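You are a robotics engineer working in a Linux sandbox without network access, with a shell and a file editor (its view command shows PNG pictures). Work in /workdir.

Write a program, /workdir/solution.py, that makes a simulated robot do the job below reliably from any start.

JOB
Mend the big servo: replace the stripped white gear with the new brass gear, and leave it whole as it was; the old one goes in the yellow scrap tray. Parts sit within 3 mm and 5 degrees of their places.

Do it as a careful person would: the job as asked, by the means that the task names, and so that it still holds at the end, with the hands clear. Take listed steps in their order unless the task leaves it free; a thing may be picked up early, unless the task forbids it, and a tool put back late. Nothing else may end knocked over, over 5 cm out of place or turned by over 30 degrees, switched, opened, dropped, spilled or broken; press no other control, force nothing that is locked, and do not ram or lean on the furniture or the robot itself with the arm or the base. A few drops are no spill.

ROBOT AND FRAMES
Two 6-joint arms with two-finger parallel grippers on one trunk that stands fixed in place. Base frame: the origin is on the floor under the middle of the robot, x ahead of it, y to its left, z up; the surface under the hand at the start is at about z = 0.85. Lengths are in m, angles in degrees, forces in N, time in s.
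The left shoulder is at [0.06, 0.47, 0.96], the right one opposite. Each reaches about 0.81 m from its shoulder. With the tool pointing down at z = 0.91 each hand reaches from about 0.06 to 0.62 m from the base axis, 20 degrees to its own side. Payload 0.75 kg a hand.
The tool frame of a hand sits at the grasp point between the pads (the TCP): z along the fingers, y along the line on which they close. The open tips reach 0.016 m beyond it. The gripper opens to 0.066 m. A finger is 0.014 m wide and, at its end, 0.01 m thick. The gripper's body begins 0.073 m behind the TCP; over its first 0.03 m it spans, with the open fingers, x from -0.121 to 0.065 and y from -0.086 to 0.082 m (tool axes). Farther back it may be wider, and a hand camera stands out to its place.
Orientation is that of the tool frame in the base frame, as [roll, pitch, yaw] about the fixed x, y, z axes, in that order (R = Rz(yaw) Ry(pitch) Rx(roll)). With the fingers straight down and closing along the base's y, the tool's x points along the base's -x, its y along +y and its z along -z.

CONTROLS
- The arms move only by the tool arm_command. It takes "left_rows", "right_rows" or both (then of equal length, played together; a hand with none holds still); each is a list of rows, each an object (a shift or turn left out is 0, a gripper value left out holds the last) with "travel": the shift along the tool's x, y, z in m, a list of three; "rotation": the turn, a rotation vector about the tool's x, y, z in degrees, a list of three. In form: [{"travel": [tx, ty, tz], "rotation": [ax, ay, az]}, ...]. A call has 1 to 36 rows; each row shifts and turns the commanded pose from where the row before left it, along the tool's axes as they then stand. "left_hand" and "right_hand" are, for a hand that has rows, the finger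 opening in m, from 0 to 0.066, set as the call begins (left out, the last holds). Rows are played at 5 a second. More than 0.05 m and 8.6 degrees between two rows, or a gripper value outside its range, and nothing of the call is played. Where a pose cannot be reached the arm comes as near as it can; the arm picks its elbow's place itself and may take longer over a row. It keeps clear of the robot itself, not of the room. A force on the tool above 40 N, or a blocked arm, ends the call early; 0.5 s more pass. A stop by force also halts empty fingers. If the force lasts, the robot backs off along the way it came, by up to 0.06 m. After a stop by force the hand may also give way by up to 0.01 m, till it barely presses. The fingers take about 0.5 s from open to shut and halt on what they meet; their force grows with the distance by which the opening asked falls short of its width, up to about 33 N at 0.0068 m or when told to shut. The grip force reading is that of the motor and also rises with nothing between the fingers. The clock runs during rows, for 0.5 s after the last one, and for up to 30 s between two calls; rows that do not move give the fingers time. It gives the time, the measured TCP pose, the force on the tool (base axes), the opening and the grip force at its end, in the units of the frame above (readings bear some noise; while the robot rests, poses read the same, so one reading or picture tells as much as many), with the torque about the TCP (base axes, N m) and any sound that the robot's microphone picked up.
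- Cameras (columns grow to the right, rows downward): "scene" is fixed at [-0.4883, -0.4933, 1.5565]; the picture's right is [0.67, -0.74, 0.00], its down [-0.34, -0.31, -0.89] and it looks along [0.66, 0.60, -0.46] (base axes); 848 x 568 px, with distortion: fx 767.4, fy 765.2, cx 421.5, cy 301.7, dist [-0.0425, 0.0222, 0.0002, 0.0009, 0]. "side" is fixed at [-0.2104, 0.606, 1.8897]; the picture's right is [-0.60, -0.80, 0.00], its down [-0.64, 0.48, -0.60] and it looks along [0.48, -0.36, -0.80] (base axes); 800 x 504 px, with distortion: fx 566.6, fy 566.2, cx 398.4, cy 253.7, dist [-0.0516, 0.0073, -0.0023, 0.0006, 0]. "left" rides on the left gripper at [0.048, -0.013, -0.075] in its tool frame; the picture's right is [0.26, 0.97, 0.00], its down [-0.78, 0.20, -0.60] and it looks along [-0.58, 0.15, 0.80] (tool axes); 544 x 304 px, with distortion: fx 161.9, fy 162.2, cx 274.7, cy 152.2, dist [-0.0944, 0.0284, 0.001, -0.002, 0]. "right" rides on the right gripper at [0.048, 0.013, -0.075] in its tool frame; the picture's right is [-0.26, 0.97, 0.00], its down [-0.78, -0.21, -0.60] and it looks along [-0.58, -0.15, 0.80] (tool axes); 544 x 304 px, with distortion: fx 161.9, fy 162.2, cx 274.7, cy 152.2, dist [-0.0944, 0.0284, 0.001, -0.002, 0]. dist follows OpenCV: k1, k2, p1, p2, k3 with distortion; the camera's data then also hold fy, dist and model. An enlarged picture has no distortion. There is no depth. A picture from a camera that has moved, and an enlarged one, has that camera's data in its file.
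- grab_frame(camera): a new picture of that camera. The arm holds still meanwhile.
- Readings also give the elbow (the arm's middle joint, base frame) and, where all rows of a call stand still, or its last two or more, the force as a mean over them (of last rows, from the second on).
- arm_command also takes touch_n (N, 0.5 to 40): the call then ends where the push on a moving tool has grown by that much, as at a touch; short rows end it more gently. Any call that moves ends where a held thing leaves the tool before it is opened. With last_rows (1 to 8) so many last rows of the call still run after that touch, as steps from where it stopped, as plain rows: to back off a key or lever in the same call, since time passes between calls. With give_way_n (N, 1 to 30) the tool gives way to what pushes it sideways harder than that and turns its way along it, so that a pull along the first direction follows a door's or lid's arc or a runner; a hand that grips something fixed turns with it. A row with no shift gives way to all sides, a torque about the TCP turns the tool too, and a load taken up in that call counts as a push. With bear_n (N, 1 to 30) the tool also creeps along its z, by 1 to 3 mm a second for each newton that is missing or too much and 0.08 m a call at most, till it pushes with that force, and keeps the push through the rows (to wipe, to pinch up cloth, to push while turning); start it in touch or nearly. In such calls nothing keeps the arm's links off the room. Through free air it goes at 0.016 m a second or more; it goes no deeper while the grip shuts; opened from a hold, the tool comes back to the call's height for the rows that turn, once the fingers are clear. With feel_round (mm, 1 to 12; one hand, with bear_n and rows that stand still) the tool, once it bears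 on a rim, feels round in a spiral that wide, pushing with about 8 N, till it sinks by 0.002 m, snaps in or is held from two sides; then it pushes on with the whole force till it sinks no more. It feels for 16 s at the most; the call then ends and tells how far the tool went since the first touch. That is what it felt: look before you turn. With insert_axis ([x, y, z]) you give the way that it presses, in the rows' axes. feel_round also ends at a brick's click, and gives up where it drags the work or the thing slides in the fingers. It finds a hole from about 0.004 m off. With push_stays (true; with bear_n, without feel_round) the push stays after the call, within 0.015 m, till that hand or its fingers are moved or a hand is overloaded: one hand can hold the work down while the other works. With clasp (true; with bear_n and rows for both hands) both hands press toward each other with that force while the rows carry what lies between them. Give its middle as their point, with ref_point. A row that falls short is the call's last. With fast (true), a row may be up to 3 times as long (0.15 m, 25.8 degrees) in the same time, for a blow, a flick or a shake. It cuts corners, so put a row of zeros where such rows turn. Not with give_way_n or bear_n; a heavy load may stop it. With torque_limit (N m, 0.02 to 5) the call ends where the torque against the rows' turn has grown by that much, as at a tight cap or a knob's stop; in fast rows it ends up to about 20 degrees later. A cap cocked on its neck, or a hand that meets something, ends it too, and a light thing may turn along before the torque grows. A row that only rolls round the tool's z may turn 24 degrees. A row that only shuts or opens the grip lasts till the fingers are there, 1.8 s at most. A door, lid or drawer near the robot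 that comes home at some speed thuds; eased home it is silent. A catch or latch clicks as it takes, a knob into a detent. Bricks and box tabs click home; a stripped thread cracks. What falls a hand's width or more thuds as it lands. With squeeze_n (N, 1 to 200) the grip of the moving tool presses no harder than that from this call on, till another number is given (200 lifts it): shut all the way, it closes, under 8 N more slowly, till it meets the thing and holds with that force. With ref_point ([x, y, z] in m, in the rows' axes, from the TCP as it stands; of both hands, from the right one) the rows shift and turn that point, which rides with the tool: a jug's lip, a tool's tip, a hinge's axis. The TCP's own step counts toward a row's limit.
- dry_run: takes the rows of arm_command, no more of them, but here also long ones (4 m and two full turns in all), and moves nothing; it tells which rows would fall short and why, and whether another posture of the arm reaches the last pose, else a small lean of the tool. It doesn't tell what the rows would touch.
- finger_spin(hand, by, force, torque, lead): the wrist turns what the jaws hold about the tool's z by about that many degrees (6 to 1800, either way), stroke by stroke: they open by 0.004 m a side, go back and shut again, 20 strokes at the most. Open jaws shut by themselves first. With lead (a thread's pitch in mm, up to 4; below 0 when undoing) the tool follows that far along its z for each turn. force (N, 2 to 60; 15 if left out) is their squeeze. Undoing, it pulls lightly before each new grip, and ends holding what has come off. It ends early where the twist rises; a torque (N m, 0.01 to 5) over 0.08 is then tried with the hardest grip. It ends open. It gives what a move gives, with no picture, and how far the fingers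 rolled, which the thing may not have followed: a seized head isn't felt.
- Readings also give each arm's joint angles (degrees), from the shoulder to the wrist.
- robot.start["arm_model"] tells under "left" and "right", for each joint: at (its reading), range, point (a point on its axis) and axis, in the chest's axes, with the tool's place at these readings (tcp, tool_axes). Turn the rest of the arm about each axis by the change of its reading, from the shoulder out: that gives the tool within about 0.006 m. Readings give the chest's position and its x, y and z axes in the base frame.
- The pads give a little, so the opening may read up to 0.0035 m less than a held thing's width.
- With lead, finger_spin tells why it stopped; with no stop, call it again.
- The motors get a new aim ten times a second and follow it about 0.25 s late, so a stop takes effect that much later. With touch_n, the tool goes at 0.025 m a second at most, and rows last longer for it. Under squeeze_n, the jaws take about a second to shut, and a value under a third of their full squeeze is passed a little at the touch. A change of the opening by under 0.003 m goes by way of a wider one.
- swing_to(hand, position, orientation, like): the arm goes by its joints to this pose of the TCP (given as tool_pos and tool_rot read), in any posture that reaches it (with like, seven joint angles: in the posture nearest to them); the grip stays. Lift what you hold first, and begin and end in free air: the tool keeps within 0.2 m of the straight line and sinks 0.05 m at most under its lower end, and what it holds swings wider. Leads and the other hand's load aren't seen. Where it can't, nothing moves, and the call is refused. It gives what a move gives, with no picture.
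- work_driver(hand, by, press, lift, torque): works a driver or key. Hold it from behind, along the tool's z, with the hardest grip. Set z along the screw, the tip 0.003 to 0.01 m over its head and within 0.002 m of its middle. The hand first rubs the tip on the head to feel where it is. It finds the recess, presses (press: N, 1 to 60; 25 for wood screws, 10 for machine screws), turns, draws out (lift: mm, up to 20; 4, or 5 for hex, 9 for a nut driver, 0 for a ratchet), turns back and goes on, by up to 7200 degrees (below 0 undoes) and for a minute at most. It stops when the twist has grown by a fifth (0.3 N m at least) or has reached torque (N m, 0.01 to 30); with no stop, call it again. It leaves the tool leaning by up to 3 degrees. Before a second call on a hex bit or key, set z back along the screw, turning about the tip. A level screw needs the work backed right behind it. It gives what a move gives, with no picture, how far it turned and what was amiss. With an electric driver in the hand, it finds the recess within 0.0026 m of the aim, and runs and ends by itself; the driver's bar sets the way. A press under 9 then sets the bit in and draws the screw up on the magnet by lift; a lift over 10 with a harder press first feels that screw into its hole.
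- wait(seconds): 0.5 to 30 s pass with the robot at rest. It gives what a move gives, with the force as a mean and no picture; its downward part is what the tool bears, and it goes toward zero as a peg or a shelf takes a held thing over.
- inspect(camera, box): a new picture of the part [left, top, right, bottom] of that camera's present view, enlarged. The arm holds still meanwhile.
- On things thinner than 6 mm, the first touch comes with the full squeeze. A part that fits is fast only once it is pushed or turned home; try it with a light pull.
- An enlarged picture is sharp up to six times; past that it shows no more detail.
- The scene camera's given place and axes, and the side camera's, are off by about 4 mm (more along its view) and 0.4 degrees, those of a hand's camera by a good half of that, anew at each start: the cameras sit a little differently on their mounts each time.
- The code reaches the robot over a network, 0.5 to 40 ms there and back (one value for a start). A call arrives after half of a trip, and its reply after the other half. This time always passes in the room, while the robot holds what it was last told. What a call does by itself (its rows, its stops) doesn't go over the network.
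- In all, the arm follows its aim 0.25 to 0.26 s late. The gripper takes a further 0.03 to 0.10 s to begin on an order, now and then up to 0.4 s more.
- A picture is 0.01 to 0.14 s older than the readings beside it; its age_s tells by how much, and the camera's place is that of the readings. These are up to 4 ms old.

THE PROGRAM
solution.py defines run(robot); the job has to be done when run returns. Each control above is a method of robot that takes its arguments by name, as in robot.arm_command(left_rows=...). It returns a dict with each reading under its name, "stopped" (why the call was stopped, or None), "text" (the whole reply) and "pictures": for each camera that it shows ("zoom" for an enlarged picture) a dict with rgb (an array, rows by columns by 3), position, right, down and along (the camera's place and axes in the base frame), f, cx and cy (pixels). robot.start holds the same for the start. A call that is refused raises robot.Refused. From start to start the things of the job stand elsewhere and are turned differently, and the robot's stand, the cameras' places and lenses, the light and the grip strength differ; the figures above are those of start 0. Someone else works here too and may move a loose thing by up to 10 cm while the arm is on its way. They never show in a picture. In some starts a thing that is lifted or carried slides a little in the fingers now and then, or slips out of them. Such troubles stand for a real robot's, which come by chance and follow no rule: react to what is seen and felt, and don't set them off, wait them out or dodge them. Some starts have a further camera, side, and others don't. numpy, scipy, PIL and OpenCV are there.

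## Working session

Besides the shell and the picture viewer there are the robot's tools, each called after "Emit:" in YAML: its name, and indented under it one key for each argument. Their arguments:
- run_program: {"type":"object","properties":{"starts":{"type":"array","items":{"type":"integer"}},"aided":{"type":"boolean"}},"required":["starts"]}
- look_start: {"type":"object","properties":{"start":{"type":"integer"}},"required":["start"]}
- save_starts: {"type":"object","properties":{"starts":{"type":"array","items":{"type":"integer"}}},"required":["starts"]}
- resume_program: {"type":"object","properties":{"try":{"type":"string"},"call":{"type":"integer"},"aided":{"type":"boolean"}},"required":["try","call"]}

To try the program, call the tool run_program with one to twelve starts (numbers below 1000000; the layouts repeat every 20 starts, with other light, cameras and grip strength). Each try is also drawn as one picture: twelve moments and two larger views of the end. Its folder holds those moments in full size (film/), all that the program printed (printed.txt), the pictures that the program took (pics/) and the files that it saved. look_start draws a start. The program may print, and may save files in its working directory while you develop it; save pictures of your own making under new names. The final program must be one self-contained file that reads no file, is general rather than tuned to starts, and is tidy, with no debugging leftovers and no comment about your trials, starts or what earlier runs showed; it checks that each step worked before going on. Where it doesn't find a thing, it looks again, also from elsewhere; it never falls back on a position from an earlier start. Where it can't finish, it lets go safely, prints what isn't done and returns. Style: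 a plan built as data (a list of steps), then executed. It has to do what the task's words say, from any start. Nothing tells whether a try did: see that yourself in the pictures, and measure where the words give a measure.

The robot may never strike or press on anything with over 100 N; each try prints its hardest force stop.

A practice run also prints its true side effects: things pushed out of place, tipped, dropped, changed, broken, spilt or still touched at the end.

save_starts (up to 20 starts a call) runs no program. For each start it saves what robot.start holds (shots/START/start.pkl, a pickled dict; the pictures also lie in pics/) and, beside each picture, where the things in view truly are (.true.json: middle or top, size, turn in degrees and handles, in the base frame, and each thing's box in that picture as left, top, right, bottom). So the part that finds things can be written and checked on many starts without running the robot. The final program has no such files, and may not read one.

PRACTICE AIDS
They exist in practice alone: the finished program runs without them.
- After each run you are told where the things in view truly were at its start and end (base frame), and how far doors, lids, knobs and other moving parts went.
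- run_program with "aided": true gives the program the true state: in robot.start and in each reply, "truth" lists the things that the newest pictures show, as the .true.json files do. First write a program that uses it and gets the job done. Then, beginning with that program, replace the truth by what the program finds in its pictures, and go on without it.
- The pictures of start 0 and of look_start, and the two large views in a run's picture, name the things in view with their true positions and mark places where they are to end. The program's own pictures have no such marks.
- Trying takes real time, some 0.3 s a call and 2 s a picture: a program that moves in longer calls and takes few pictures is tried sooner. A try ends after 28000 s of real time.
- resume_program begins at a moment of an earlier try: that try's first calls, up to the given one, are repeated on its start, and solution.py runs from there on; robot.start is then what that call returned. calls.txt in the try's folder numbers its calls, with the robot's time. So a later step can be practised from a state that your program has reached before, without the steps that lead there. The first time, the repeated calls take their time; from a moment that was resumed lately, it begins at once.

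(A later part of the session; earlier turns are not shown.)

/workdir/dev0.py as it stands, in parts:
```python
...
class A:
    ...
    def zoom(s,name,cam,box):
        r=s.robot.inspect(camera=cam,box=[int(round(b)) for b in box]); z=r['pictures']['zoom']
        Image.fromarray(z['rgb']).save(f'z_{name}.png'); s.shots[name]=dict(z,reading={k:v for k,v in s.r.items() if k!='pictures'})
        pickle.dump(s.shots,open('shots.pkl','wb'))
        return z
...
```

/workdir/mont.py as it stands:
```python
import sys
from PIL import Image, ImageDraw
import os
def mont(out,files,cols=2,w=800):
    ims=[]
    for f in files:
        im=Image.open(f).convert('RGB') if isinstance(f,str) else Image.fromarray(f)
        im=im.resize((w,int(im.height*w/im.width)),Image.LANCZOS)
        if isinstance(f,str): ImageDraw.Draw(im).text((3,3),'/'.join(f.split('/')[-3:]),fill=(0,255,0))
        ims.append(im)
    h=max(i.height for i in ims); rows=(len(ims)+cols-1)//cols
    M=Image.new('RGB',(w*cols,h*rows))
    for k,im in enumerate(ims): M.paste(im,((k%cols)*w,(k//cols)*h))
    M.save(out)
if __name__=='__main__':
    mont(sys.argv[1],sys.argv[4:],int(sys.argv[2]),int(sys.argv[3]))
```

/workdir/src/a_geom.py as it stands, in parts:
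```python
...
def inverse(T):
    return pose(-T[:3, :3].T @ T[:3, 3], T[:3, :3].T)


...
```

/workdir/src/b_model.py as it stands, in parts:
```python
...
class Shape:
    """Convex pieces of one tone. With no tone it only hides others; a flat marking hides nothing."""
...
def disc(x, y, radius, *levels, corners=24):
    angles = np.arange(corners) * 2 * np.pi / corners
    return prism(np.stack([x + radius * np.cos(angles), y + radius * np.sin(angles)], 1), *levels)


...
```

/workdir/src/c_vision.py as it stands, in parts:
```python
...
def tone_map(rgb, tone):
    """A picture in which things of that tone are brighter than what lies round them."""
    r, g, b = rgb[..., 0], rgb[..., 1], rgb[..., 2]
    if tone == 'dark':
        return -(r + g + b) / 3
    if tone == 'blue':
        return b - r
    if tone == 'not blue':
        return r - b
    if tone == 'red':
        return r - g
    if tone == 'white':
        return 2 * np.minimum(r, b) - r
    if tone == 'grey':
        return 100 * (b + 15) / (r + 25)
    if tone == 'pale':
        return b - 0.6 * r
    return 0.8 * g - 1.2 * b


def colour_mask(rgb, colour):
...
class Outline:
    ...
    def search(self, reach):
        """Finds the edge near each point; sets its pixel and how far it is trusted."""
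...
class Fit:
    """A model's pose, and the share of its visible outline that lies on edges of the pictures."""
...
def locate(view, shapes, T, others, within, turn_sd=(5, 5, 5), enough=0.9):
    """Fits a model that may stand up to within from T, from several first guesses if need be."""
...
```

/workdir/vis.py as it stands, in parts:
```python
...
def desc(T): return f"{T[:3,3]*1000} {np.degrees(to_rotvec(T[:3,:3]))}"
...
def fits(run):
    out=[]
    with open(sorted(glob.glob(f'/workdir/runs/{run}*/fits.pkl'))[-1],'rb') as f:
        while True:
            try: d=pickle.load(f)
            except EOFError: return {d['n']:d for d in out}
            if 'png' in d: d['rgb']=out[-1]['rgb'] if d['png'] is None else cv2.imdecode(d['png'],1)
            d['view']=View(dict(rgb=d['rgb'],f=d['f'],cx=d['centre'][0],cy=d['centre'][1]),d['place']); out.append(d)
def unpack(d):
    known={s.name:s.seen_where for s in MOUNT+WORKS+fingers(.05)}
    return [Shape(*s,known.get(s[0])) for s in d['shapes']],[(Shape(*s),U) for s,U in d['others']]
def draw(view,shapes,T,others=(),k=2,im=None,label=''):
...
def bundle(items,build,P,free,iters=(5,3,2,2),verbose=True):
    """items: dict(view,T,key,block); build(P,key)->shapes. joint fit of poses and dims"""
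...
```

```bash
cd /workdir && python3 - <<'E'
import json,glob
for n in range(20):
    T={}
    for f in glob.glob(f'/workdir/shots/{n}/pics/*.true.json'): T.update({t['name']:t for t in json.load(open(f))['things']})
    c=T['black gear cover']['centre']; b=T.get('new brass gear'); t=T.get('yellow scrap tray')
    print(n,c[:2],T['black gear cover']['yaw'],'brass',b and [round((b['centre'][i]-c[i])*1000) for i in range(2)],b and b['tilt'],'tray',t and [round((t['centre'][i]-c[i])*1000) for i in range(2)],t and t['yaw'],len(glob.glob(f'/workdir/shots/{n}/pics/*.png')))
E
grep -n "brass\|> \|TROUBLE" runs/023_start2/log.txt | grep -n -A60 "shift brass" | sed 's/  */ /g' | cut -c1-150 | head -70
```

```text
0 [0.355, 0.18] -90.0 brass [-72, 42] 0 tray [-10, -230] -90.0 4
1 [0.305, 0.08] -90.0 brass [36, -102] 0 tray [-10, -230] -90.0 4
2 [0.355, 0.08] -90.0 brass [-59, 111] 51 tray [-3, -115] 97.0 4
3 [0.405, 0.08] -90.0 brass [-33, -137] 0 tray [-10, -230] -90.0 4
4 [0.355, 0.23] -90.0 brass [96, -113] 0 tray None None 4
5 [0.455, 0.23] -90.0 brass [-64, 59] 0 tray None None 4
6 [0.355, 0.18] -90.0 brass [76, 99] 0 tray None None 4
7 [0.405, 0.08] -90.0 brass [83, 65] 0 tray [-10, -230] -90.0 4
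8 [0.355, 0.08] -90.0 brass [-77, -73] 0 tray [-10, -230] -90.0 4
9 [0.455, 0.08] -90.0 brass [-36, -118] 0 tray [-10, -230] -90.0 4
10 [0.355, 0.13] -90.0 brass [73, -154] 0 tray [-10, -230] -90.0 4
11 [0.405, 0.18] -90.0 brass [88, 70] 0 tray [-10, -230] -90.0 4
12 [0.355, 0.13] -90.0 brass [82, 29] 0 tray [-10, -230] -90.0 4
13 [0.455, 0.08] -90.0 brass [-24, -130] 0 tray [-10, -230] -90.0 4
14 [0.405, 0.13] -90.0 brass [-88, 134] 0 tray [-10, -230] -90.0 4
15 [0.405, 0.08] -90.0 brass [-51, 5] 0 tray [-10, -230] -90.0 4
16 [0.305, 0.18] -90.0 brass [-13, -137] 0 tray [-10, -230] -90.0 4
17 [0.405, 0.08] -90.0 brass [-57, -90] 0 tray [-10, -230] -90.0 4
18 [0.355, 0.18] -90.0 brass [-75, 45] 0 tray [-10, -230] -90.0 4
19 [0.355, 0.08] -90.0 brass [102, 46] 0 tray [-10, -230] -90.0 4
69:182: > shift brass gear servo t=154
70-183: > take brass gear t=154
71-184: > choose_grip brass gear t=154
72-187: > travel [-58.4 113.0 2.3] h4 l41 0.0415 t=154
73-189: #89 brass 0.10 n22 e0.61 d [ 6.6 6.4 -4.3] [-0.3 5.5 5.4] at [-45.2 107.4 -45.0] [ 41.8 -34.3 -72.5]
74-190: #90 brass 0.12 n27 e0.58 d [ 8.1 7.3 -3.3] [ 0.3 6.5 6.6] at [-44.9 106.4 -43.2] [ 40.5 -35.1 -67.3]
75-191: #91 brass 0.10 n24 e0.53 d [ 7.6 8.7 -2.9] [-0.3 3.5 3.6] at [-44.9 105.8 -42.8] [ 43.0 -34.3 -78.6]
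76-192: > find brass gear t=167
77-193: > recognise brass gear t=167
78-194: #92 brass 0.27 n56 e0.58 d [ 1.2 -0.7 -1.0] [ 1.1 0.2 -0.2] at [-51.5 97.0 -51.0] [ 1.0 -0.6 -86.1]
79-195: #93 brass 0.30 n63 e0.61 d [-0.0 -0.1 0.3] [ 0.2 -0.2 -0.1] at [-51.6 97.1 -50.7] [ 1.0 -0.9 -86.1]
80-196: #94 brass 0.25 n51 e0.53 d [ 0.7 0.2 -1.2] [ 0.1 0.1 -2.1] at [-51.2 96.3 -52.2] [ 1.2 -0.6 -84.1]
81-197: #95 brass 0.24 n53 e0.60 d [-1.4 -0.5 5.1] [-0.8 -0.2 -0.4] at [-52.2 98.4 -45.9] [ 0.3 -0.1 -90.5]
82-198: #96 brass 0.22 n48 e0.60 d [-5.2 -1.3 2.0] [-4.8 -3.1 1.5] at [-58.8 96.9 -41.0] [-4.1 38.8 3.3]
83-199: #97 brass 0.39 n92 e0.64 d [-8.9 3.7 5.0] [-2.7 -2.8 0.9] at [-59.6 94.7 -36.3] [-17.6 36.3 45.2]
84-200: #98 brass 0.22 n44 e0.66 d [-1.6 0.4 -4.4] [ 0.4 -0.6 -0.1] at [-51.3 88.8 -48.2] [-32.1 32.5 85.7]
85-201: #99 brass 0.29 n62 e0.63 d [-1.5 0.5 -1.0] [-2.6 -0.1 1.4] at [-46.1 92.9 -45.7] [-50.2 18.0 129.9]
86-202: #100 brass 0.82 n192 e0.53 d [-6.7 -2.7 8.1] [-4.3 7.6 -2.6] at [-46.1 101.0 -35.5] [-75.1 -7.9 162.6]
87-203: #101 brass 0.19 n43 e0.59 d [-2.5 0.1 3.1] [ 6.6 0.4 -0.7] at [-47.2 101.8 -42.0] [ 52.9 13.7 -130.1]
88-204: #102 brass 0.18 n37 e0.52 d [ 3.4 -0.6 0.3] [-2.4 -1.3 2.3] at [-51.5 100.9 -48.1] [ 30.4 32.8 -82.7]
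89-205: #103 brass 0.19 n41 e0.64 d [ 0.4 -1.2 1.0] [-1.7 -1.3 1.3] at [-54.9 100.5 -45.5] [ 14.8 38.9 -41.0]
90-206: #104 brass 0.28 n54 e0.63 d [-1.1 -3.1 -1.9] [ 0.7 1.1 0.2] at [-49.8 95.2 -32.1] [ -0.1 -178.9 1.2]
91-207: #105 brass 0.28 n47 e0.57 d [-6.9 1.0 -2.5] [-9.1 2.0 5.8] at [-61.4 99.2 -29.1] [-2.7 91.7 11.9]
92-208: #106 brass 0.19 n48 e0.54 d [-5.6 3.3 -8.1] [ 1.9 1.3 -0.4] at [-64.7 89.2 -30.5] [-34.5 86.4 33.2]
93-209: #107 brass 0.15 n32 e0.56 d [ 6.8 0.1 -4.1] [-1.5 -0.8 -0.6] at [-51.0 86.1 -42.8] [-70.2 67.4 70.4]
94-210: #108 brass 0.17 n32 e0.62 d [ 7.0 1.1 -10.7] [-0.7 -1.4 2.4] at [-38.4 84.3 -43.0] [-99.8 42.9 104.0]
95-211: #109 brass 0.21 n46 e0.64 d [ 5.7 -1.3 4.4] [-8.4 -1.4 0.5] at [-47.3 99.5 -41.7] [ 121.1 8.7 -124.1]
96-212: #110 brass 0.14 n33 e0.68 d [ 7.1 1.4 6.0] [ 5.6 0.5 0.8] at [-48.5 98.7 -43.2] [ 104.9 36.9 -103.4]
97-213: #111 brass 0.23 n42 e0.66 d [ 2.0 -0.8 -1.4] [-0.0 0.3 0.4] at [-51.8 107.7 -38.0] [ 69.5 69.3 -68.7]
98-214: #112 brass 0.21 n31 e0.61 d [ 6.7 -1.1 3.1] [ 0.2 1.4 -2.5] at [-55.2 100.9 -42.8] [ 34.0 87.2 -36.9]
99-215: #113 brass 0.80 n188 e0.50 d [-0.5 -0.3 0.4] [-0.5 0.8 -0.1] at [-46.0 101.2 -34.9] [-76.3 -8.6 162.1]
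100-216: #114 brass 0.82 n191 e0.54 d [-0.4 -0.1 0.2] [ 0.1 0.8 -3.8] at [-46.0 101.0 -35.0] [-76.3 -7.7 162.1]
101-217: #115 brass 0.83 n190 e0.52 d [-0.4 -0.4 0.4] [-0.8 0.4 3.7] at [-46.1 101.3 -34.9] [-75.7 -9.3 162.3]
102-218: TROUBLE the brass gear was not where it had been seen
103-219: > recover brass gear t=167
104-220: > take brass gear t=167
105-221: > choose_grip brass gear t=167
106-224: > travel [-51.5 100.7 14.6] h-19 l24 0.0415 t=167
107-226: #116 brass 0.89 n221 e0.47 d [-3.6 -2.3 0.6] [ 1.0 -0.6 0.7] at [-46.8 105.4 -34.2] [ 55.3 -25.2 -111.3]
108-227: #117 brass 0.89 n221 e0.46 d [-3.7 -2.1 0.5] [ 0.9 -0.7 -3.2] at [-46.8 105.5 -34.4] [ 55.2 -25.3 -111.3]
109-228: #118 brass 0.87 n213 e0.45 d [-3.5 -2.4 0.7] [ 1.0 -0.4 4.6] at [-46.8 105.4 -34.1] [ 55.5 -25.1 -111.3]
110-229: #119 brass 0.91 n306 e0.47 d [ 1.1 0.8 0.0] [ 0.2 -0.2 -0.2] at [-46.7 104.1 -34.2] [ 55.4 -25.4 -111.6]
111-230: #120 brass 0.92 n309 e0.47 d [ 1.2 0.8 0.1] [ 0.2 -0.4 -4.1] at [-46.7 104.0 -34.1] [ 55.2 -25.6 -111.6]
112-231: #121 brass 0.91 n305 e0.47 d [ 1.0 0.8 0.0] [ 0.2 -0.2 3.8] at [-46.7 104.1 -34.2] [ 55.3 -25.4 -111.6]
113-233: TROUBLE the left arm stopped: stopped in row 2 (left hand): the force on the tool passed its limit at 40 N (the readings are from after the s
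114-234: > recover brass gear t=183
115-235: > take brass gear t=183
116-236: > choose_grip brass gear t=183
117-239: > travel [-52.1 103.6 15.3] h-20 l25 0.0415 t=183
118-241: #122 brass 0.89 n231 e0.46 d [-0.4 -0.6 -0.5] [ 0.0 0.2 0.0] at [-46.5 104.8 -34.7] [ 55.5 -25.5 -111.5]
119-242: #123 brass 0.87 n225 e0.45 d [-0.5 -0.3 -0.3] [ 0.1 0.0 -3.9] at [-46.5 104.6 -34.4] [ 55.3 -25.8 -111.4]
120-243: #124 brass 0.89 n228 e0.46 d [-0.4 -0.7 -0.6] [-0.1 0.4 3.9] at [-46.5 104.8 -34.7] [ 55.6 -25.3 -111.5]
121-244: #125 brass 0.89 n319 e0.46 d [ 0.8 0.6 0.8] [-0.1 -0.2 -0.0] at [-47.1 103.8 -34.1] [ 55.2 -25.4 -111.6]
122-245: #126 brass 0.88 n313 e0.46 d [ 0.8 0.5 0.8] [-0.1 -0.1 -4.1] at [-47.1 103.8 -34.1] [ 55.3 -25.4 -111.6]
123-246: #127 brass 0.89 n320 e0.45 d [ 0.7 0.6 0.8] [-0.2 -0.2 3.9] at [-47.1 103.8 -34.1] [ 55.2 -25.4 -111.6]
124-248: TROUBLE the left arm stopped: stopped in row 2 (left hand): the force on the tool passed its limit at 42 N (the readings are from after the s
125-249: > recover brass gear t=193
126-250: > take brass gear t=193
127-251: > choose_grip brass gear t=193
128-254: > travel [-52.5 103.3 15.3] h-20 l25 0.0415 t=193
129-256: #128 brass 0.95 n220 e0.48 d [-1.0 -1.0 -0.9] [-0.2 -0.0 0.1] at [-46.6 105.1 -34.9] [ 55.0 -25.3 -111.5]
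```

```bash
cd /workdir && python3 - <<'E'
from vis import *
F=fits('023_start2')
ims=[F[n]['view'].rgb.astype(np.uint8) for n in (89,100,116,119)]
import glob
fs=sorted(glob.glob('runs/023_start2/pics/*zoom.png'))
ims+= [fs[4],fs[6]]
mont('v/a.png',ims,3,600)
E
grep TRUE runs/023_start2/log.txt | head -20
```

```text
 TRUE black gear cover [  0.0   0.0  12.0] yaw -90.0 tilt 0
 TRUE red servo horn [  0.0 -19.0  34.0] yaw -90.0 tilt 0
 TRUE yellow scrap tray [  -3.0 -115.0  -38.0] yaw 97.0 tilt 0
 TRUE big servo leaflet [  24.0  382.0   83.0] yaw -89.0 tilt 0
 TRUE aa battery [  65.0 -420.0  -43.0] yaw -77.0 tilt 0
 TRUE wire cutters handle [247.0   4.0 -44.0] yaw None tilt None
 TRUE wire cutters [248.0 -28.0 -45.0] yaw -21.0 tilt 0
 TRUE camera tripod [400.0 -18.0 215.0] yaw -39.0 tilt 0
   TRUE new brass gear [-59.0 111.0 -40.0] yaw 31.0 tilt 51
   TRUE red servo horn [ 94.0  12.0 -42.0] yaw 1.0 tilt 0
    TRUE stripped white gear [ 0.0  1.0  8.0] yaw -90.0 tilt 0
   TRUE black gear cover [-72.0  -1.0 -38.0] yaw -89.0 tilt 0
   TRUE plywood sheet [ 358.0 -373.0  -49.0] yaw -74.0 tilt 0
   TRUE stripped white gear [   3.0 -109.0  -38.0] yaw -34.0 tilt 0
   TRUE new brass gear [-60.0 111.0 -41.0] yaw 25.0 tilt 45
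   TRUE big servo leaflet [-24.0 445.0  83.0] yaw -105.0 tilt 0
   TRUE new brass gear [ 0.0  1.0  8.0] yaw -60.0 tilt 0
```

View /workdir/v/a.png

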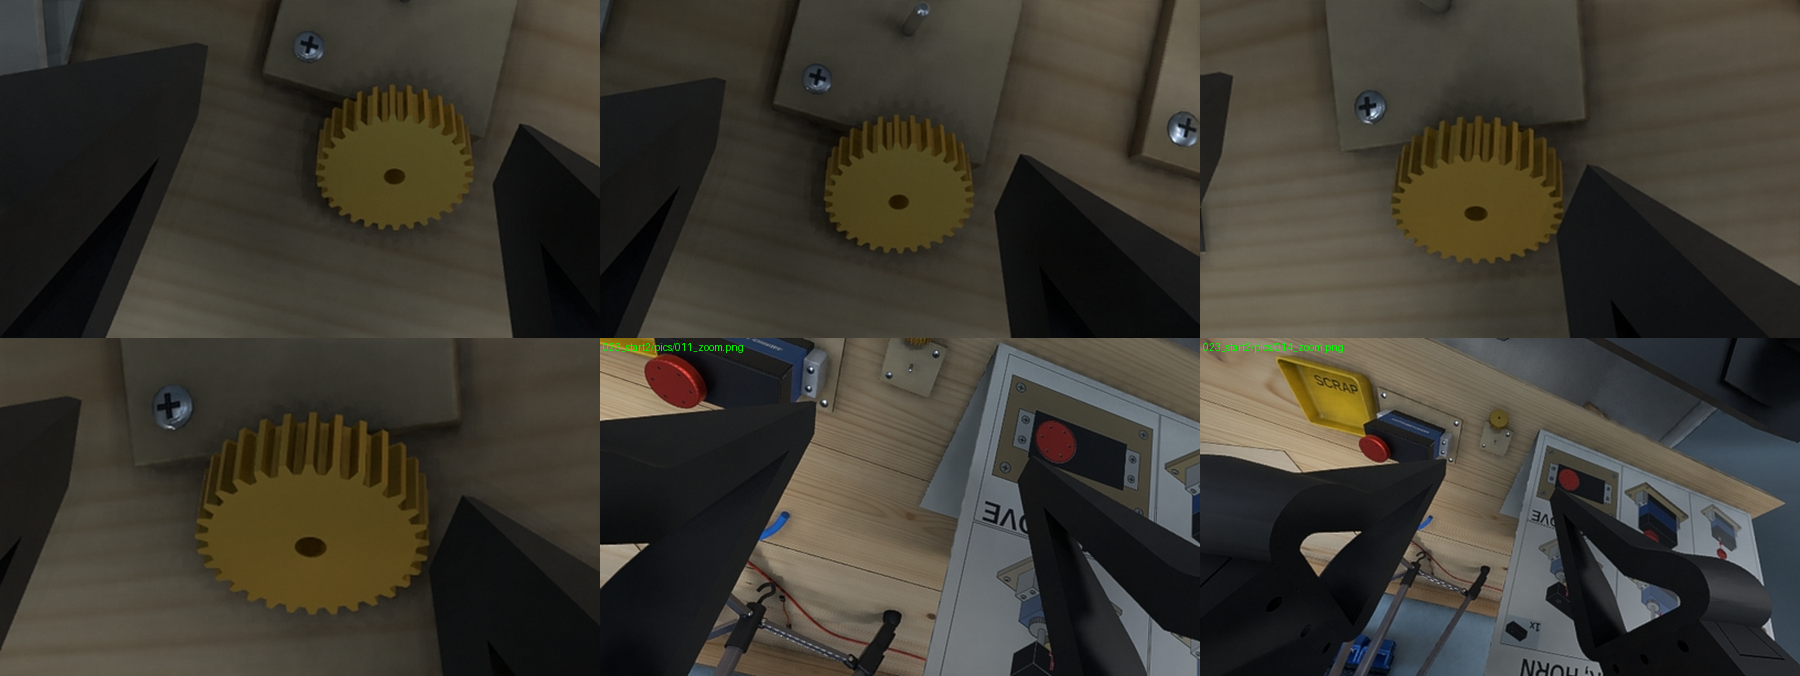

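```bash
cd /workdir && python3 - <<'E'
from vis import *
import glob
ims=[]
for n in (0,3,4,5,7,9,10,13,15):
    fs=sorted(glob.glob(f'runs/023_start{n}/pics/*zoom.json'))
    wide=[f for f in fs if json.load(open(f))['f']<175]
    ims.append(wide[0].replace('json','png'))
mont('v/a.png',ims,3,620)
E
```

```text
(no output)
```

View /workdir/v/a.png

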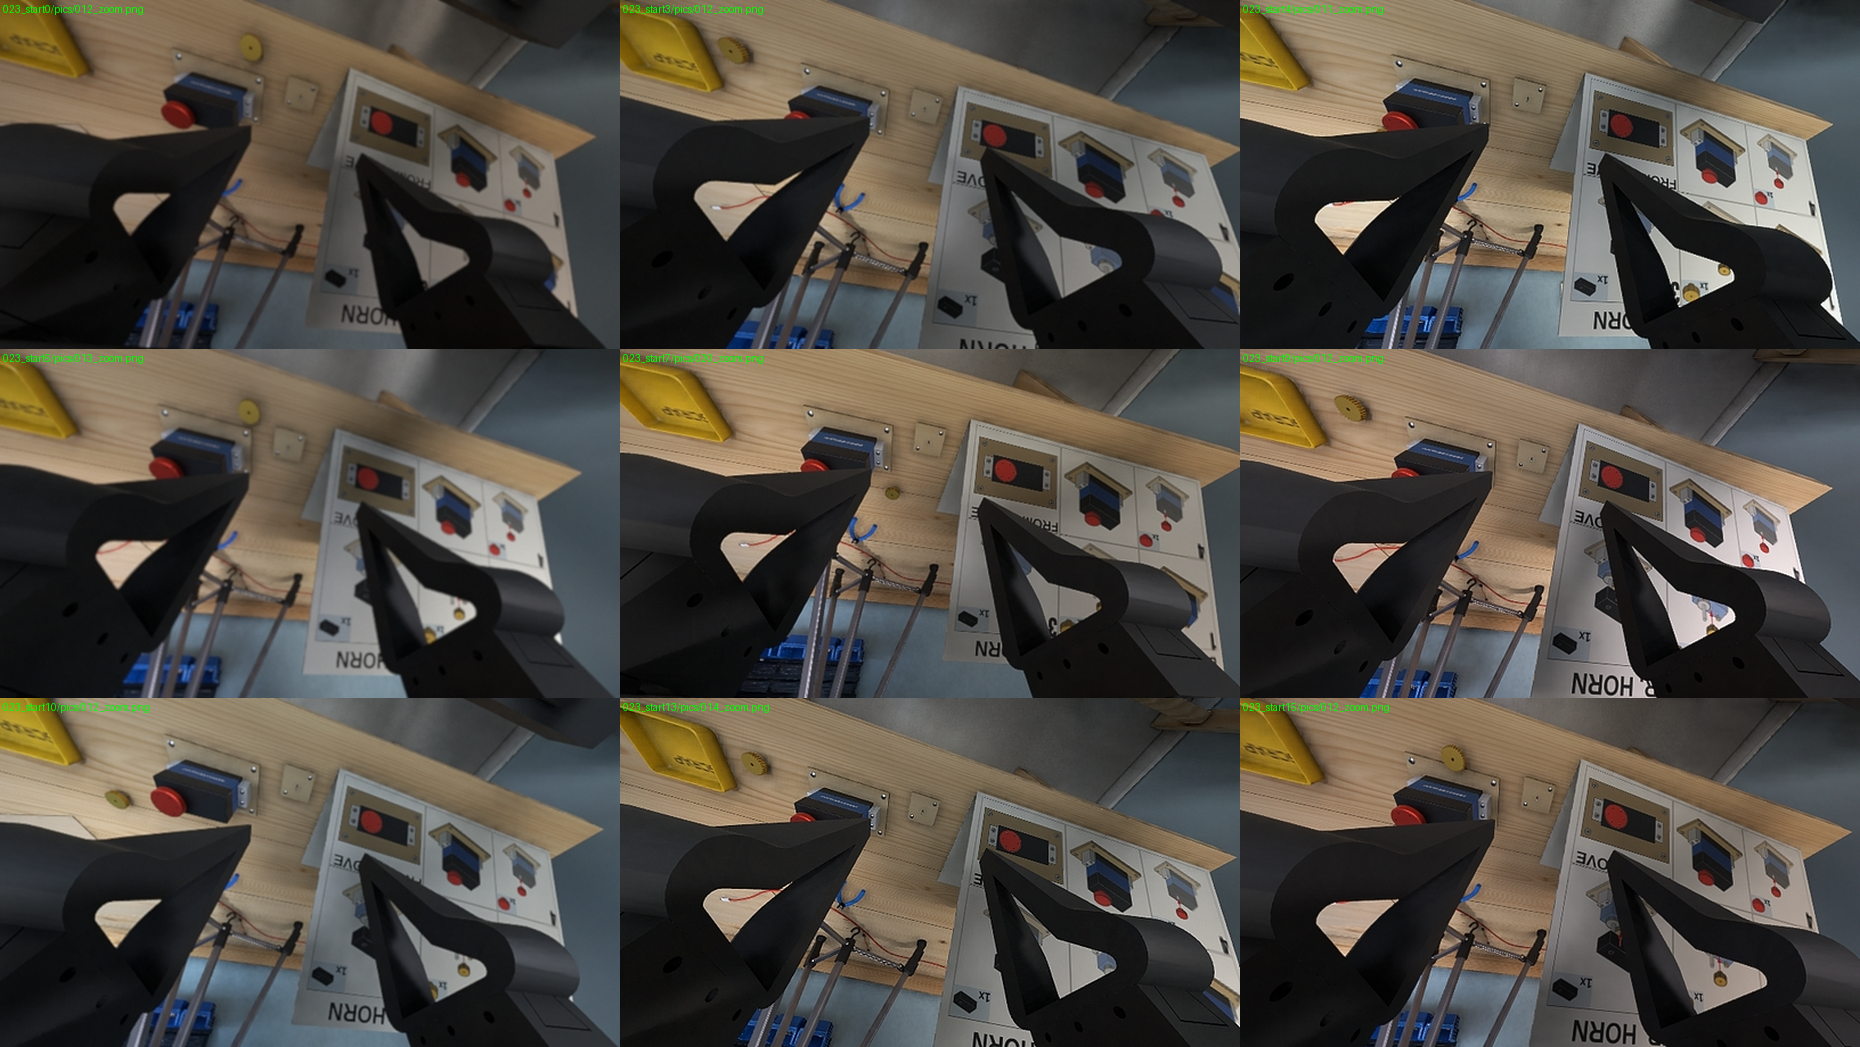

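```bash
cd /workdir && cat > slides.py <<'E'
import sys,glob,re,numpy as np
for f in sorted(glob.glob(f'runs/{sys.argv[1]}*/log.txt')):
    last=None;ctx=''
    for i,l in enumerate(open(f)):
        if l.strip().startswith('> '): 
            ctx=l.strip()[:28]
            if l.strip().startswith('> take'): last=None
        m=re.search(r'@held (.*) w([\d.]+) grip \[(.*?)\] \[(.*?)\]',l)
        if m:
            v=np.array([float(x) for x in (m[3]+' '+m[4]).split()]); w=float(m[2])
            if last is not None and last[0]==m[1]:
                d=v-last[1]
                if np.linalg.norm(d[:3])>(float(sys.argv[2]) if len(sys.argv)>2 else 1.5) or np.linalg.norm(d[3:])>4 or abs(w-last[2])>1: print(f.split('/')[1],i+1,m[1],ctx,'dw %.1f'%(w-last[2]),d.round(1))
            last=(m[1],v,w)
E
python3 slides.py 023 | grep -v white | head -50
```

```text
023_start13 294 cover > travel [-1.4 -9.2 56.3] h- dw 0.0 [ 0.6 -1.7 -2.2  7.8  1.8  1.4]
023_start15 98 cover > travel [-85.1 -52.1  -2.1] dw 0.0 [ 0.4 -0.2 -2.7  0.6 -2.1 -0.3]
023_start2 343 brass gear > travel [-0.5  6.9 53.4] h9 dw 0.0 [ -0.1   0.    0.1  -3.2  -0.1 -11.7]
023_start2 413 cover > travel [  0.1 -12.3  59.6] dw 0.0 [ 1.5 -0.9 -1.   3.8  0.6  0.1]
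023_start2 492 cover > travel [  0.1 -12.7  59.7] dw 0.0 [ 1.6 -0.5 -0.6  2.9  0.2  0.2]
023_start5 293 cover > lift cover False t=237 dw 0.0 [ 3.  -0.7 -1.7  0.4 -1.1  0.6]
023_start5 361 cover > travel [  0.6 -16.8  60.7] dw 0.0 [-2.6  0.6  0.3 -3.4  0.4 -0.6]
023_start5 407 cover > travel [  0.1 -13.5  60.8] dw 0.0 [-0.5  0.2  0.5 -0.5 -4.8  0.3]
023_start5 437 cover > travel [  0.1 -13.5  60.8] dw 0.1 [ 0.6 -0.1  0.3  0.5  4.6 -0.3]
023_start5 500 cover > travel [  0.0 -14.3  59.9] dw -0.3 [ 0.7 -0.   0.3  0.2  4.8 -0.1]
023_start7 195 brass gear > travel [-0.3  5.9 55.6] h9 dw -0.6 [-0.1  0.   0.  -1.9  0.  -5.2]
023_start7 301 cover > travel [  0.1 -11.9  59.6] dw 0.0 [ 1.5 -0.6 -0.4  3.1  0.6  0.1]
023_start7 357 horn > travel [  0.3 -18.8  54.4] dw -0.6 [ 0.1  0.  -0.3 -1.5 -0.1  8.5]
```

```bash
cd /workdir && python3 - <<'E'
from vis import *
ims=[]
for n in (0,2,3,4,5,7,9,10,13,15):
    F=fits(f'023_start{n}')
    last=None
    for d in F.values():
        if d['tag']=='tray' and d['png'] is not None:
            print(n,d['n'],round(d['f']),round(d['within']*1000),round(d['support'],2))
            if n in (2,3,13): 
                rgb=d['view'].rgb; t=150*(rgb[...,1]-rgb[...,2])/(rgb[...,1]+rgb[...,2]+20)
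                if len(ims)<12: ims+= [rgb.astype(np.uint8),np.repeat(np.clip(t*2+20,0,255).astype(np.uint8)[...,None],3,-1)]
mont('v/a.png',ims,4,450)
E
```

```text
0 8 346 30 0.84
0 53 291 15 0.72
2 9 311 30 0.78
2 73 282 15 0.55
2 74 280 30 0.61
2 88 300 15 0.71
3 6 344 30 0.85
4 7 351 30 0.84
4 71 288 15 0.8
5 9 351 30 0.84
5 57 306 15 0.64
5 58 182 30 0.51
5 72 265 15 0.78
7 14 344 30 0.84
7 79 301 15 0.75
9 7 370 30 0.92
9 54 220 15 0.78
10 7 346 30 0.84
10 51 318 15 0.86
13 9 372 30 0.92
13 56 301 15 0.83
15 6 346 30 0.83
15 54 273 15 0.76
```

View /workdir/v/a.png

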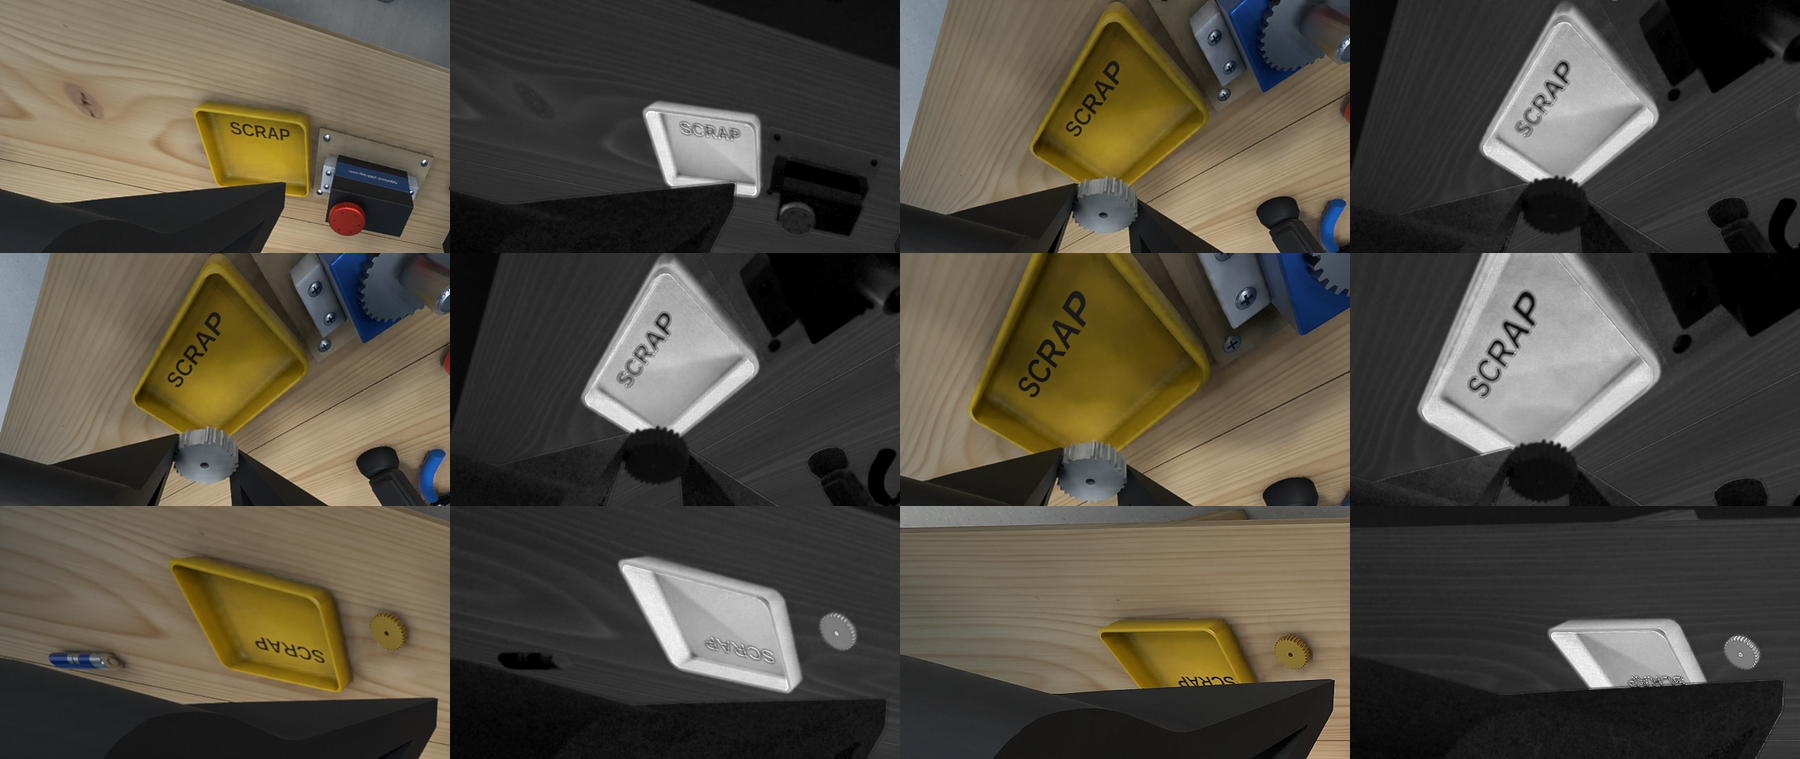

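```bash
cd /workdir && python3 - <<'E'
import re
s=open('src/c_vision.py').read()
s=s.replace("""    if tone == 'pale':
        return b - 0.6 * r
""","""    if tone == 'pale':
        return b - 0.6 * r
    if tone == 'yellow':
        return 100 * (g - b) / (g + b + 20)
""")
open('src/c_vision.py','w').write(s)
E
cat > cal5.py <<'E'
from vis import *
def build(P,key):
    return [Shape('tray',[np.concatenate([disc(sx*(P['hx']-P['r']),sy*(P['hy']-P['r']),P['r'],0,P['h'],corners=16) for sx in (1,-1) for sy in (1,-1)])],'yellow')]
P=dict(hx=40,hy=50,r=6,h=25)
items=[]
for n in (0,2,3,4,5,7,9,10,13,15):
    F=fits(f'023_start{n}'); ds=[d for d in F.values() if d['tag']=='tray']
    for k,d in enumerate(ds):
        if d['png'] is None: continue
        grp=[d]
        for e in ds[k+1:]:
            if e['png'] is not None: break
            grp.append(e)
        sh,ot=unpack(d)
        fs=[locate(d['view'],build(P,0),e['prior'],ot,e['within'],np.array([1,1,10]),0.0) for e in grp]
        f=max(fs,key=Fit.score); e=grp[fs.index(f)]
        print(n,d['n'],len(grp),f'{f.support:.2f} {f.count}',desc(inverse(e['prior'])@f.T),'|',desc(f.T),np.round([x.support for x in fs],2))
        items.append(dict(view=d['view'],T=f.T,key=0,block=ot,turn_sd=(3,3,5)))
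P=bundle(items,build,P,['hx','r','h'])
print([round(it['fit'].support,2) for it in items])
mont('v/a.png',[draw(it['view'],build(P,0),it['T'],it['block']) for it in items[:12]],4,470)
E
python3 cal5.py
```

```text
0 8 11 0.90 184 [ 9.77 -2.23 -9.16] [ 0.75 -0.36  0.29] | [353.82 -59.90 833.57] [ 0.75 -0.36  0.29] [ 0.90  0.90  0.90  0.11  0.12  0.12  0.18  0.71  0.41  0.90  0.90]
0 53 1 0.83 180 [-1.15  6.91  1.01] [-0.54 -0.94 -1.09] | [352.06 -52.42 835.88] [-0.22 -1.18 -0.81] [ 0.83]
2 9 11 0.88 107 [ 12.41   4.33 -12.26] [-0.41 -0.20 26.58] | [369.59 -30.44 831.94] [-0.43 -0.13  6.58] [ 0.87  0.87  0.88  0.18  0.16  0.17  0.21  0.69  0.70  0.73  0.73]
2 73 1 0.48 98 [  1.91 -12.92 -17.30] [ 0.00 -0.03  0.02] | [345.30 -16.73 868.11] [ -6.63  -1.81 -85.14] [ 0.48]
2 74 11 0.79 147 [-3.56 13.46  1.07] [-1.37  1.31 -6.60] | [369.93 -24.39 845.27] [   1.69    2.30 -171.82] [ 0.56  0.49  0.49  0.12  0.11  0.13  0.17  0.27  0.79  0.69  0.69]
2 88 1 0.63 129 [ 5.44 -3.82  2.99] [-0.24  0.22 -0.05] | [362.67 -15.62 851.96] [ -11.62   -0.89 -171.56] [ 0.63]
3 6 11 0.90 186 [ 7.53  3.59 -6.38] [  0.77   0.04  20.64] | [ 411.83 -162.38  837.83] [ 0.76 -0.09  0.64] [ 0.89  0.89  0.90  0.12  0.13  0.13  0.24  0.54  0.42  0.89  0.89]
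4 7 11 0.91 193 [ 8.21 -1.59 -5.53] [ 0.71 -0.34 -0.03] | [341.91  -0.40 838.42] [ 0.71 -0.34 -0.03] [ 0.91  0.62  0.91  0.14  0.12  0.12  0.19  0.52  0.37  0.90  0.90]
4 71 1 0.60 127 [-3.60  6.46 -8.35] [-0.68 -0.29 -0.86] | [ 338.29    6.01  830.08] [-0.37 -0.73 -0.89] [ 0.60]
5 9 11 0.91 192 [ 9.30 -0.46 -7.78] [ 0.64 -0.25  0.57] | [450.32  -3.08 842.50] [ 0.64 -0.25  0.57] [ 0.91  0.91  0.91  0.10  0.11  0.11  0.15  0.71  0.46  0.91  0.91]
5 57 1 0.83 189 [-5.21  5.08  2.25] [ 0.55 -0.92 -1.17] | [ 444.48    2.59  846.09] [ 0.83 -1.20 -0.56] [ 0.83]
5 58 11 0.93 154 [ 7.78 -6.09 -1.88] [-0.14  0.19 18.65] | [ 444.18    5.44  848.41] [-0.10  0.21 -0.74] [ 0.44  0.14  0.93  0.10  0.10  0.13  0.14  0.52  0.65  0.67  0.67]
5 72 1 0.65 124 [-2.67 -0.29 -1.00] [ 0.43 -0.17 -0.07] | [ 452.11   15.31  868.96] [ -3.39  -1.49 -90.71] [ 0.65]
7 14 11 0.84 167 [ 10.35  -3.18 -11.62] [-0.49 -0.23  0.20] | [ 397.35 -165.03  840.30] [-0.49 -0.23  0.20] [ 0.84  0.82  0.84  0.12  0.12  0.14  0.22  0.75  0.38  0.84  0.84]
7 79 1 0.73 191 [ 5.03  7.48  1.14] [ 0.83 -0.46  0.14] | [ 400.29 -153.95  847.06] [ 1.01 -0.79  0.62] [ 0.73]
9 7 10 0.92 86 [32.58 -4.09 33.79] [  0.02   0.19  29.81] | [ 439.51 -118.28  880.66] [-0.08  0.19 89.81] [ 0.88  0.34  0.88  0.17  0.77  0.92  0.33  0.92  0.92  0.86]
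9 54 1 0.69 169 [-4.58 -3.50  6.38] [-0.79  1.49  1.78] | [ 436.40 -155.18  851.42] [ 0.82  0.36  2.51] [ 0.69]
10 7 11 0.92 188 [ 8.41  3.28 -7.22] [ 0.70 -0.22 19.93] | [361.79 -98.48 844.01] [ 0.65 -0.34 -0.07] [ 0.91  0.91  0.92  0.11  0.12  0.11  0.19  0.59  0.40  0.91  0.91]
10 51 1 0.73 184 [ 0.10  1.72  2.29] [ 2.95 -1.24 -0.16] | [361.56 -96.54 846.89] [ 3.18 -1.65 -0.21] [ 0.73]
13 9 10 0.91 80 [32.60 -4.73 34.36] [-0.07  0.18 30.06] | [ 444.21 -116.83  883.83] [-0.17  0.13 90.06] [ 0.86  0.35  0.85  0.14  0.74  0.91  0.31  0.90  0.91  0.87]
13 56 1 0.83 210 [-5.22 -6.63  2.83] [-2.80  1.09 -0.15] | [ 441.32 -159.12  848.30] [-1.79  0.33  0.51] [ 0.83]
15 6 11 0.90 188 [ 8.58  0.53 -6.05] [ 0.97 -0.39  0.43] | [ 403.65 -150.90  839.44] [ 0.97 -0.39  0.43] [ 0.90  0.85  0.90  0.12  0.11  0.13  0.18  0.50  0.37  0.90  0.90]
15 54 1 0.73 198 [-5.47  1.77  6.25] [-0.45 -0.01  0.32] | [ 398.02 -149.45  845.64] [-0.11 -0.40  0.67] [ 0.73]
5 [ 0.81  0.35] {'hx': 40.07, 'r': 6.6, 'h': 22.99}
3 [ 0.77  0.35] {'hx': 40.15, 'r': 6.8, 'h': 21.97}
2 [ 0.77  0.34] {'hx': 40.17, 'r': 6.97, 'h': 21.48}
2 [ 0.79  0.34] {'hx': 40.17, 'r': 7.1, 'h': 21.16}
[0.98, 0.83, 0.93, 0.47, 0.75, 0.62, 0.92, 0.92, 0.61, 0.99, 0.83, 0.91, 0.68, 0.89, 0.58, 0.91, 0.58, 0.97, 0.79, 0.91, 0.71, 0.95, 0.53]
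```

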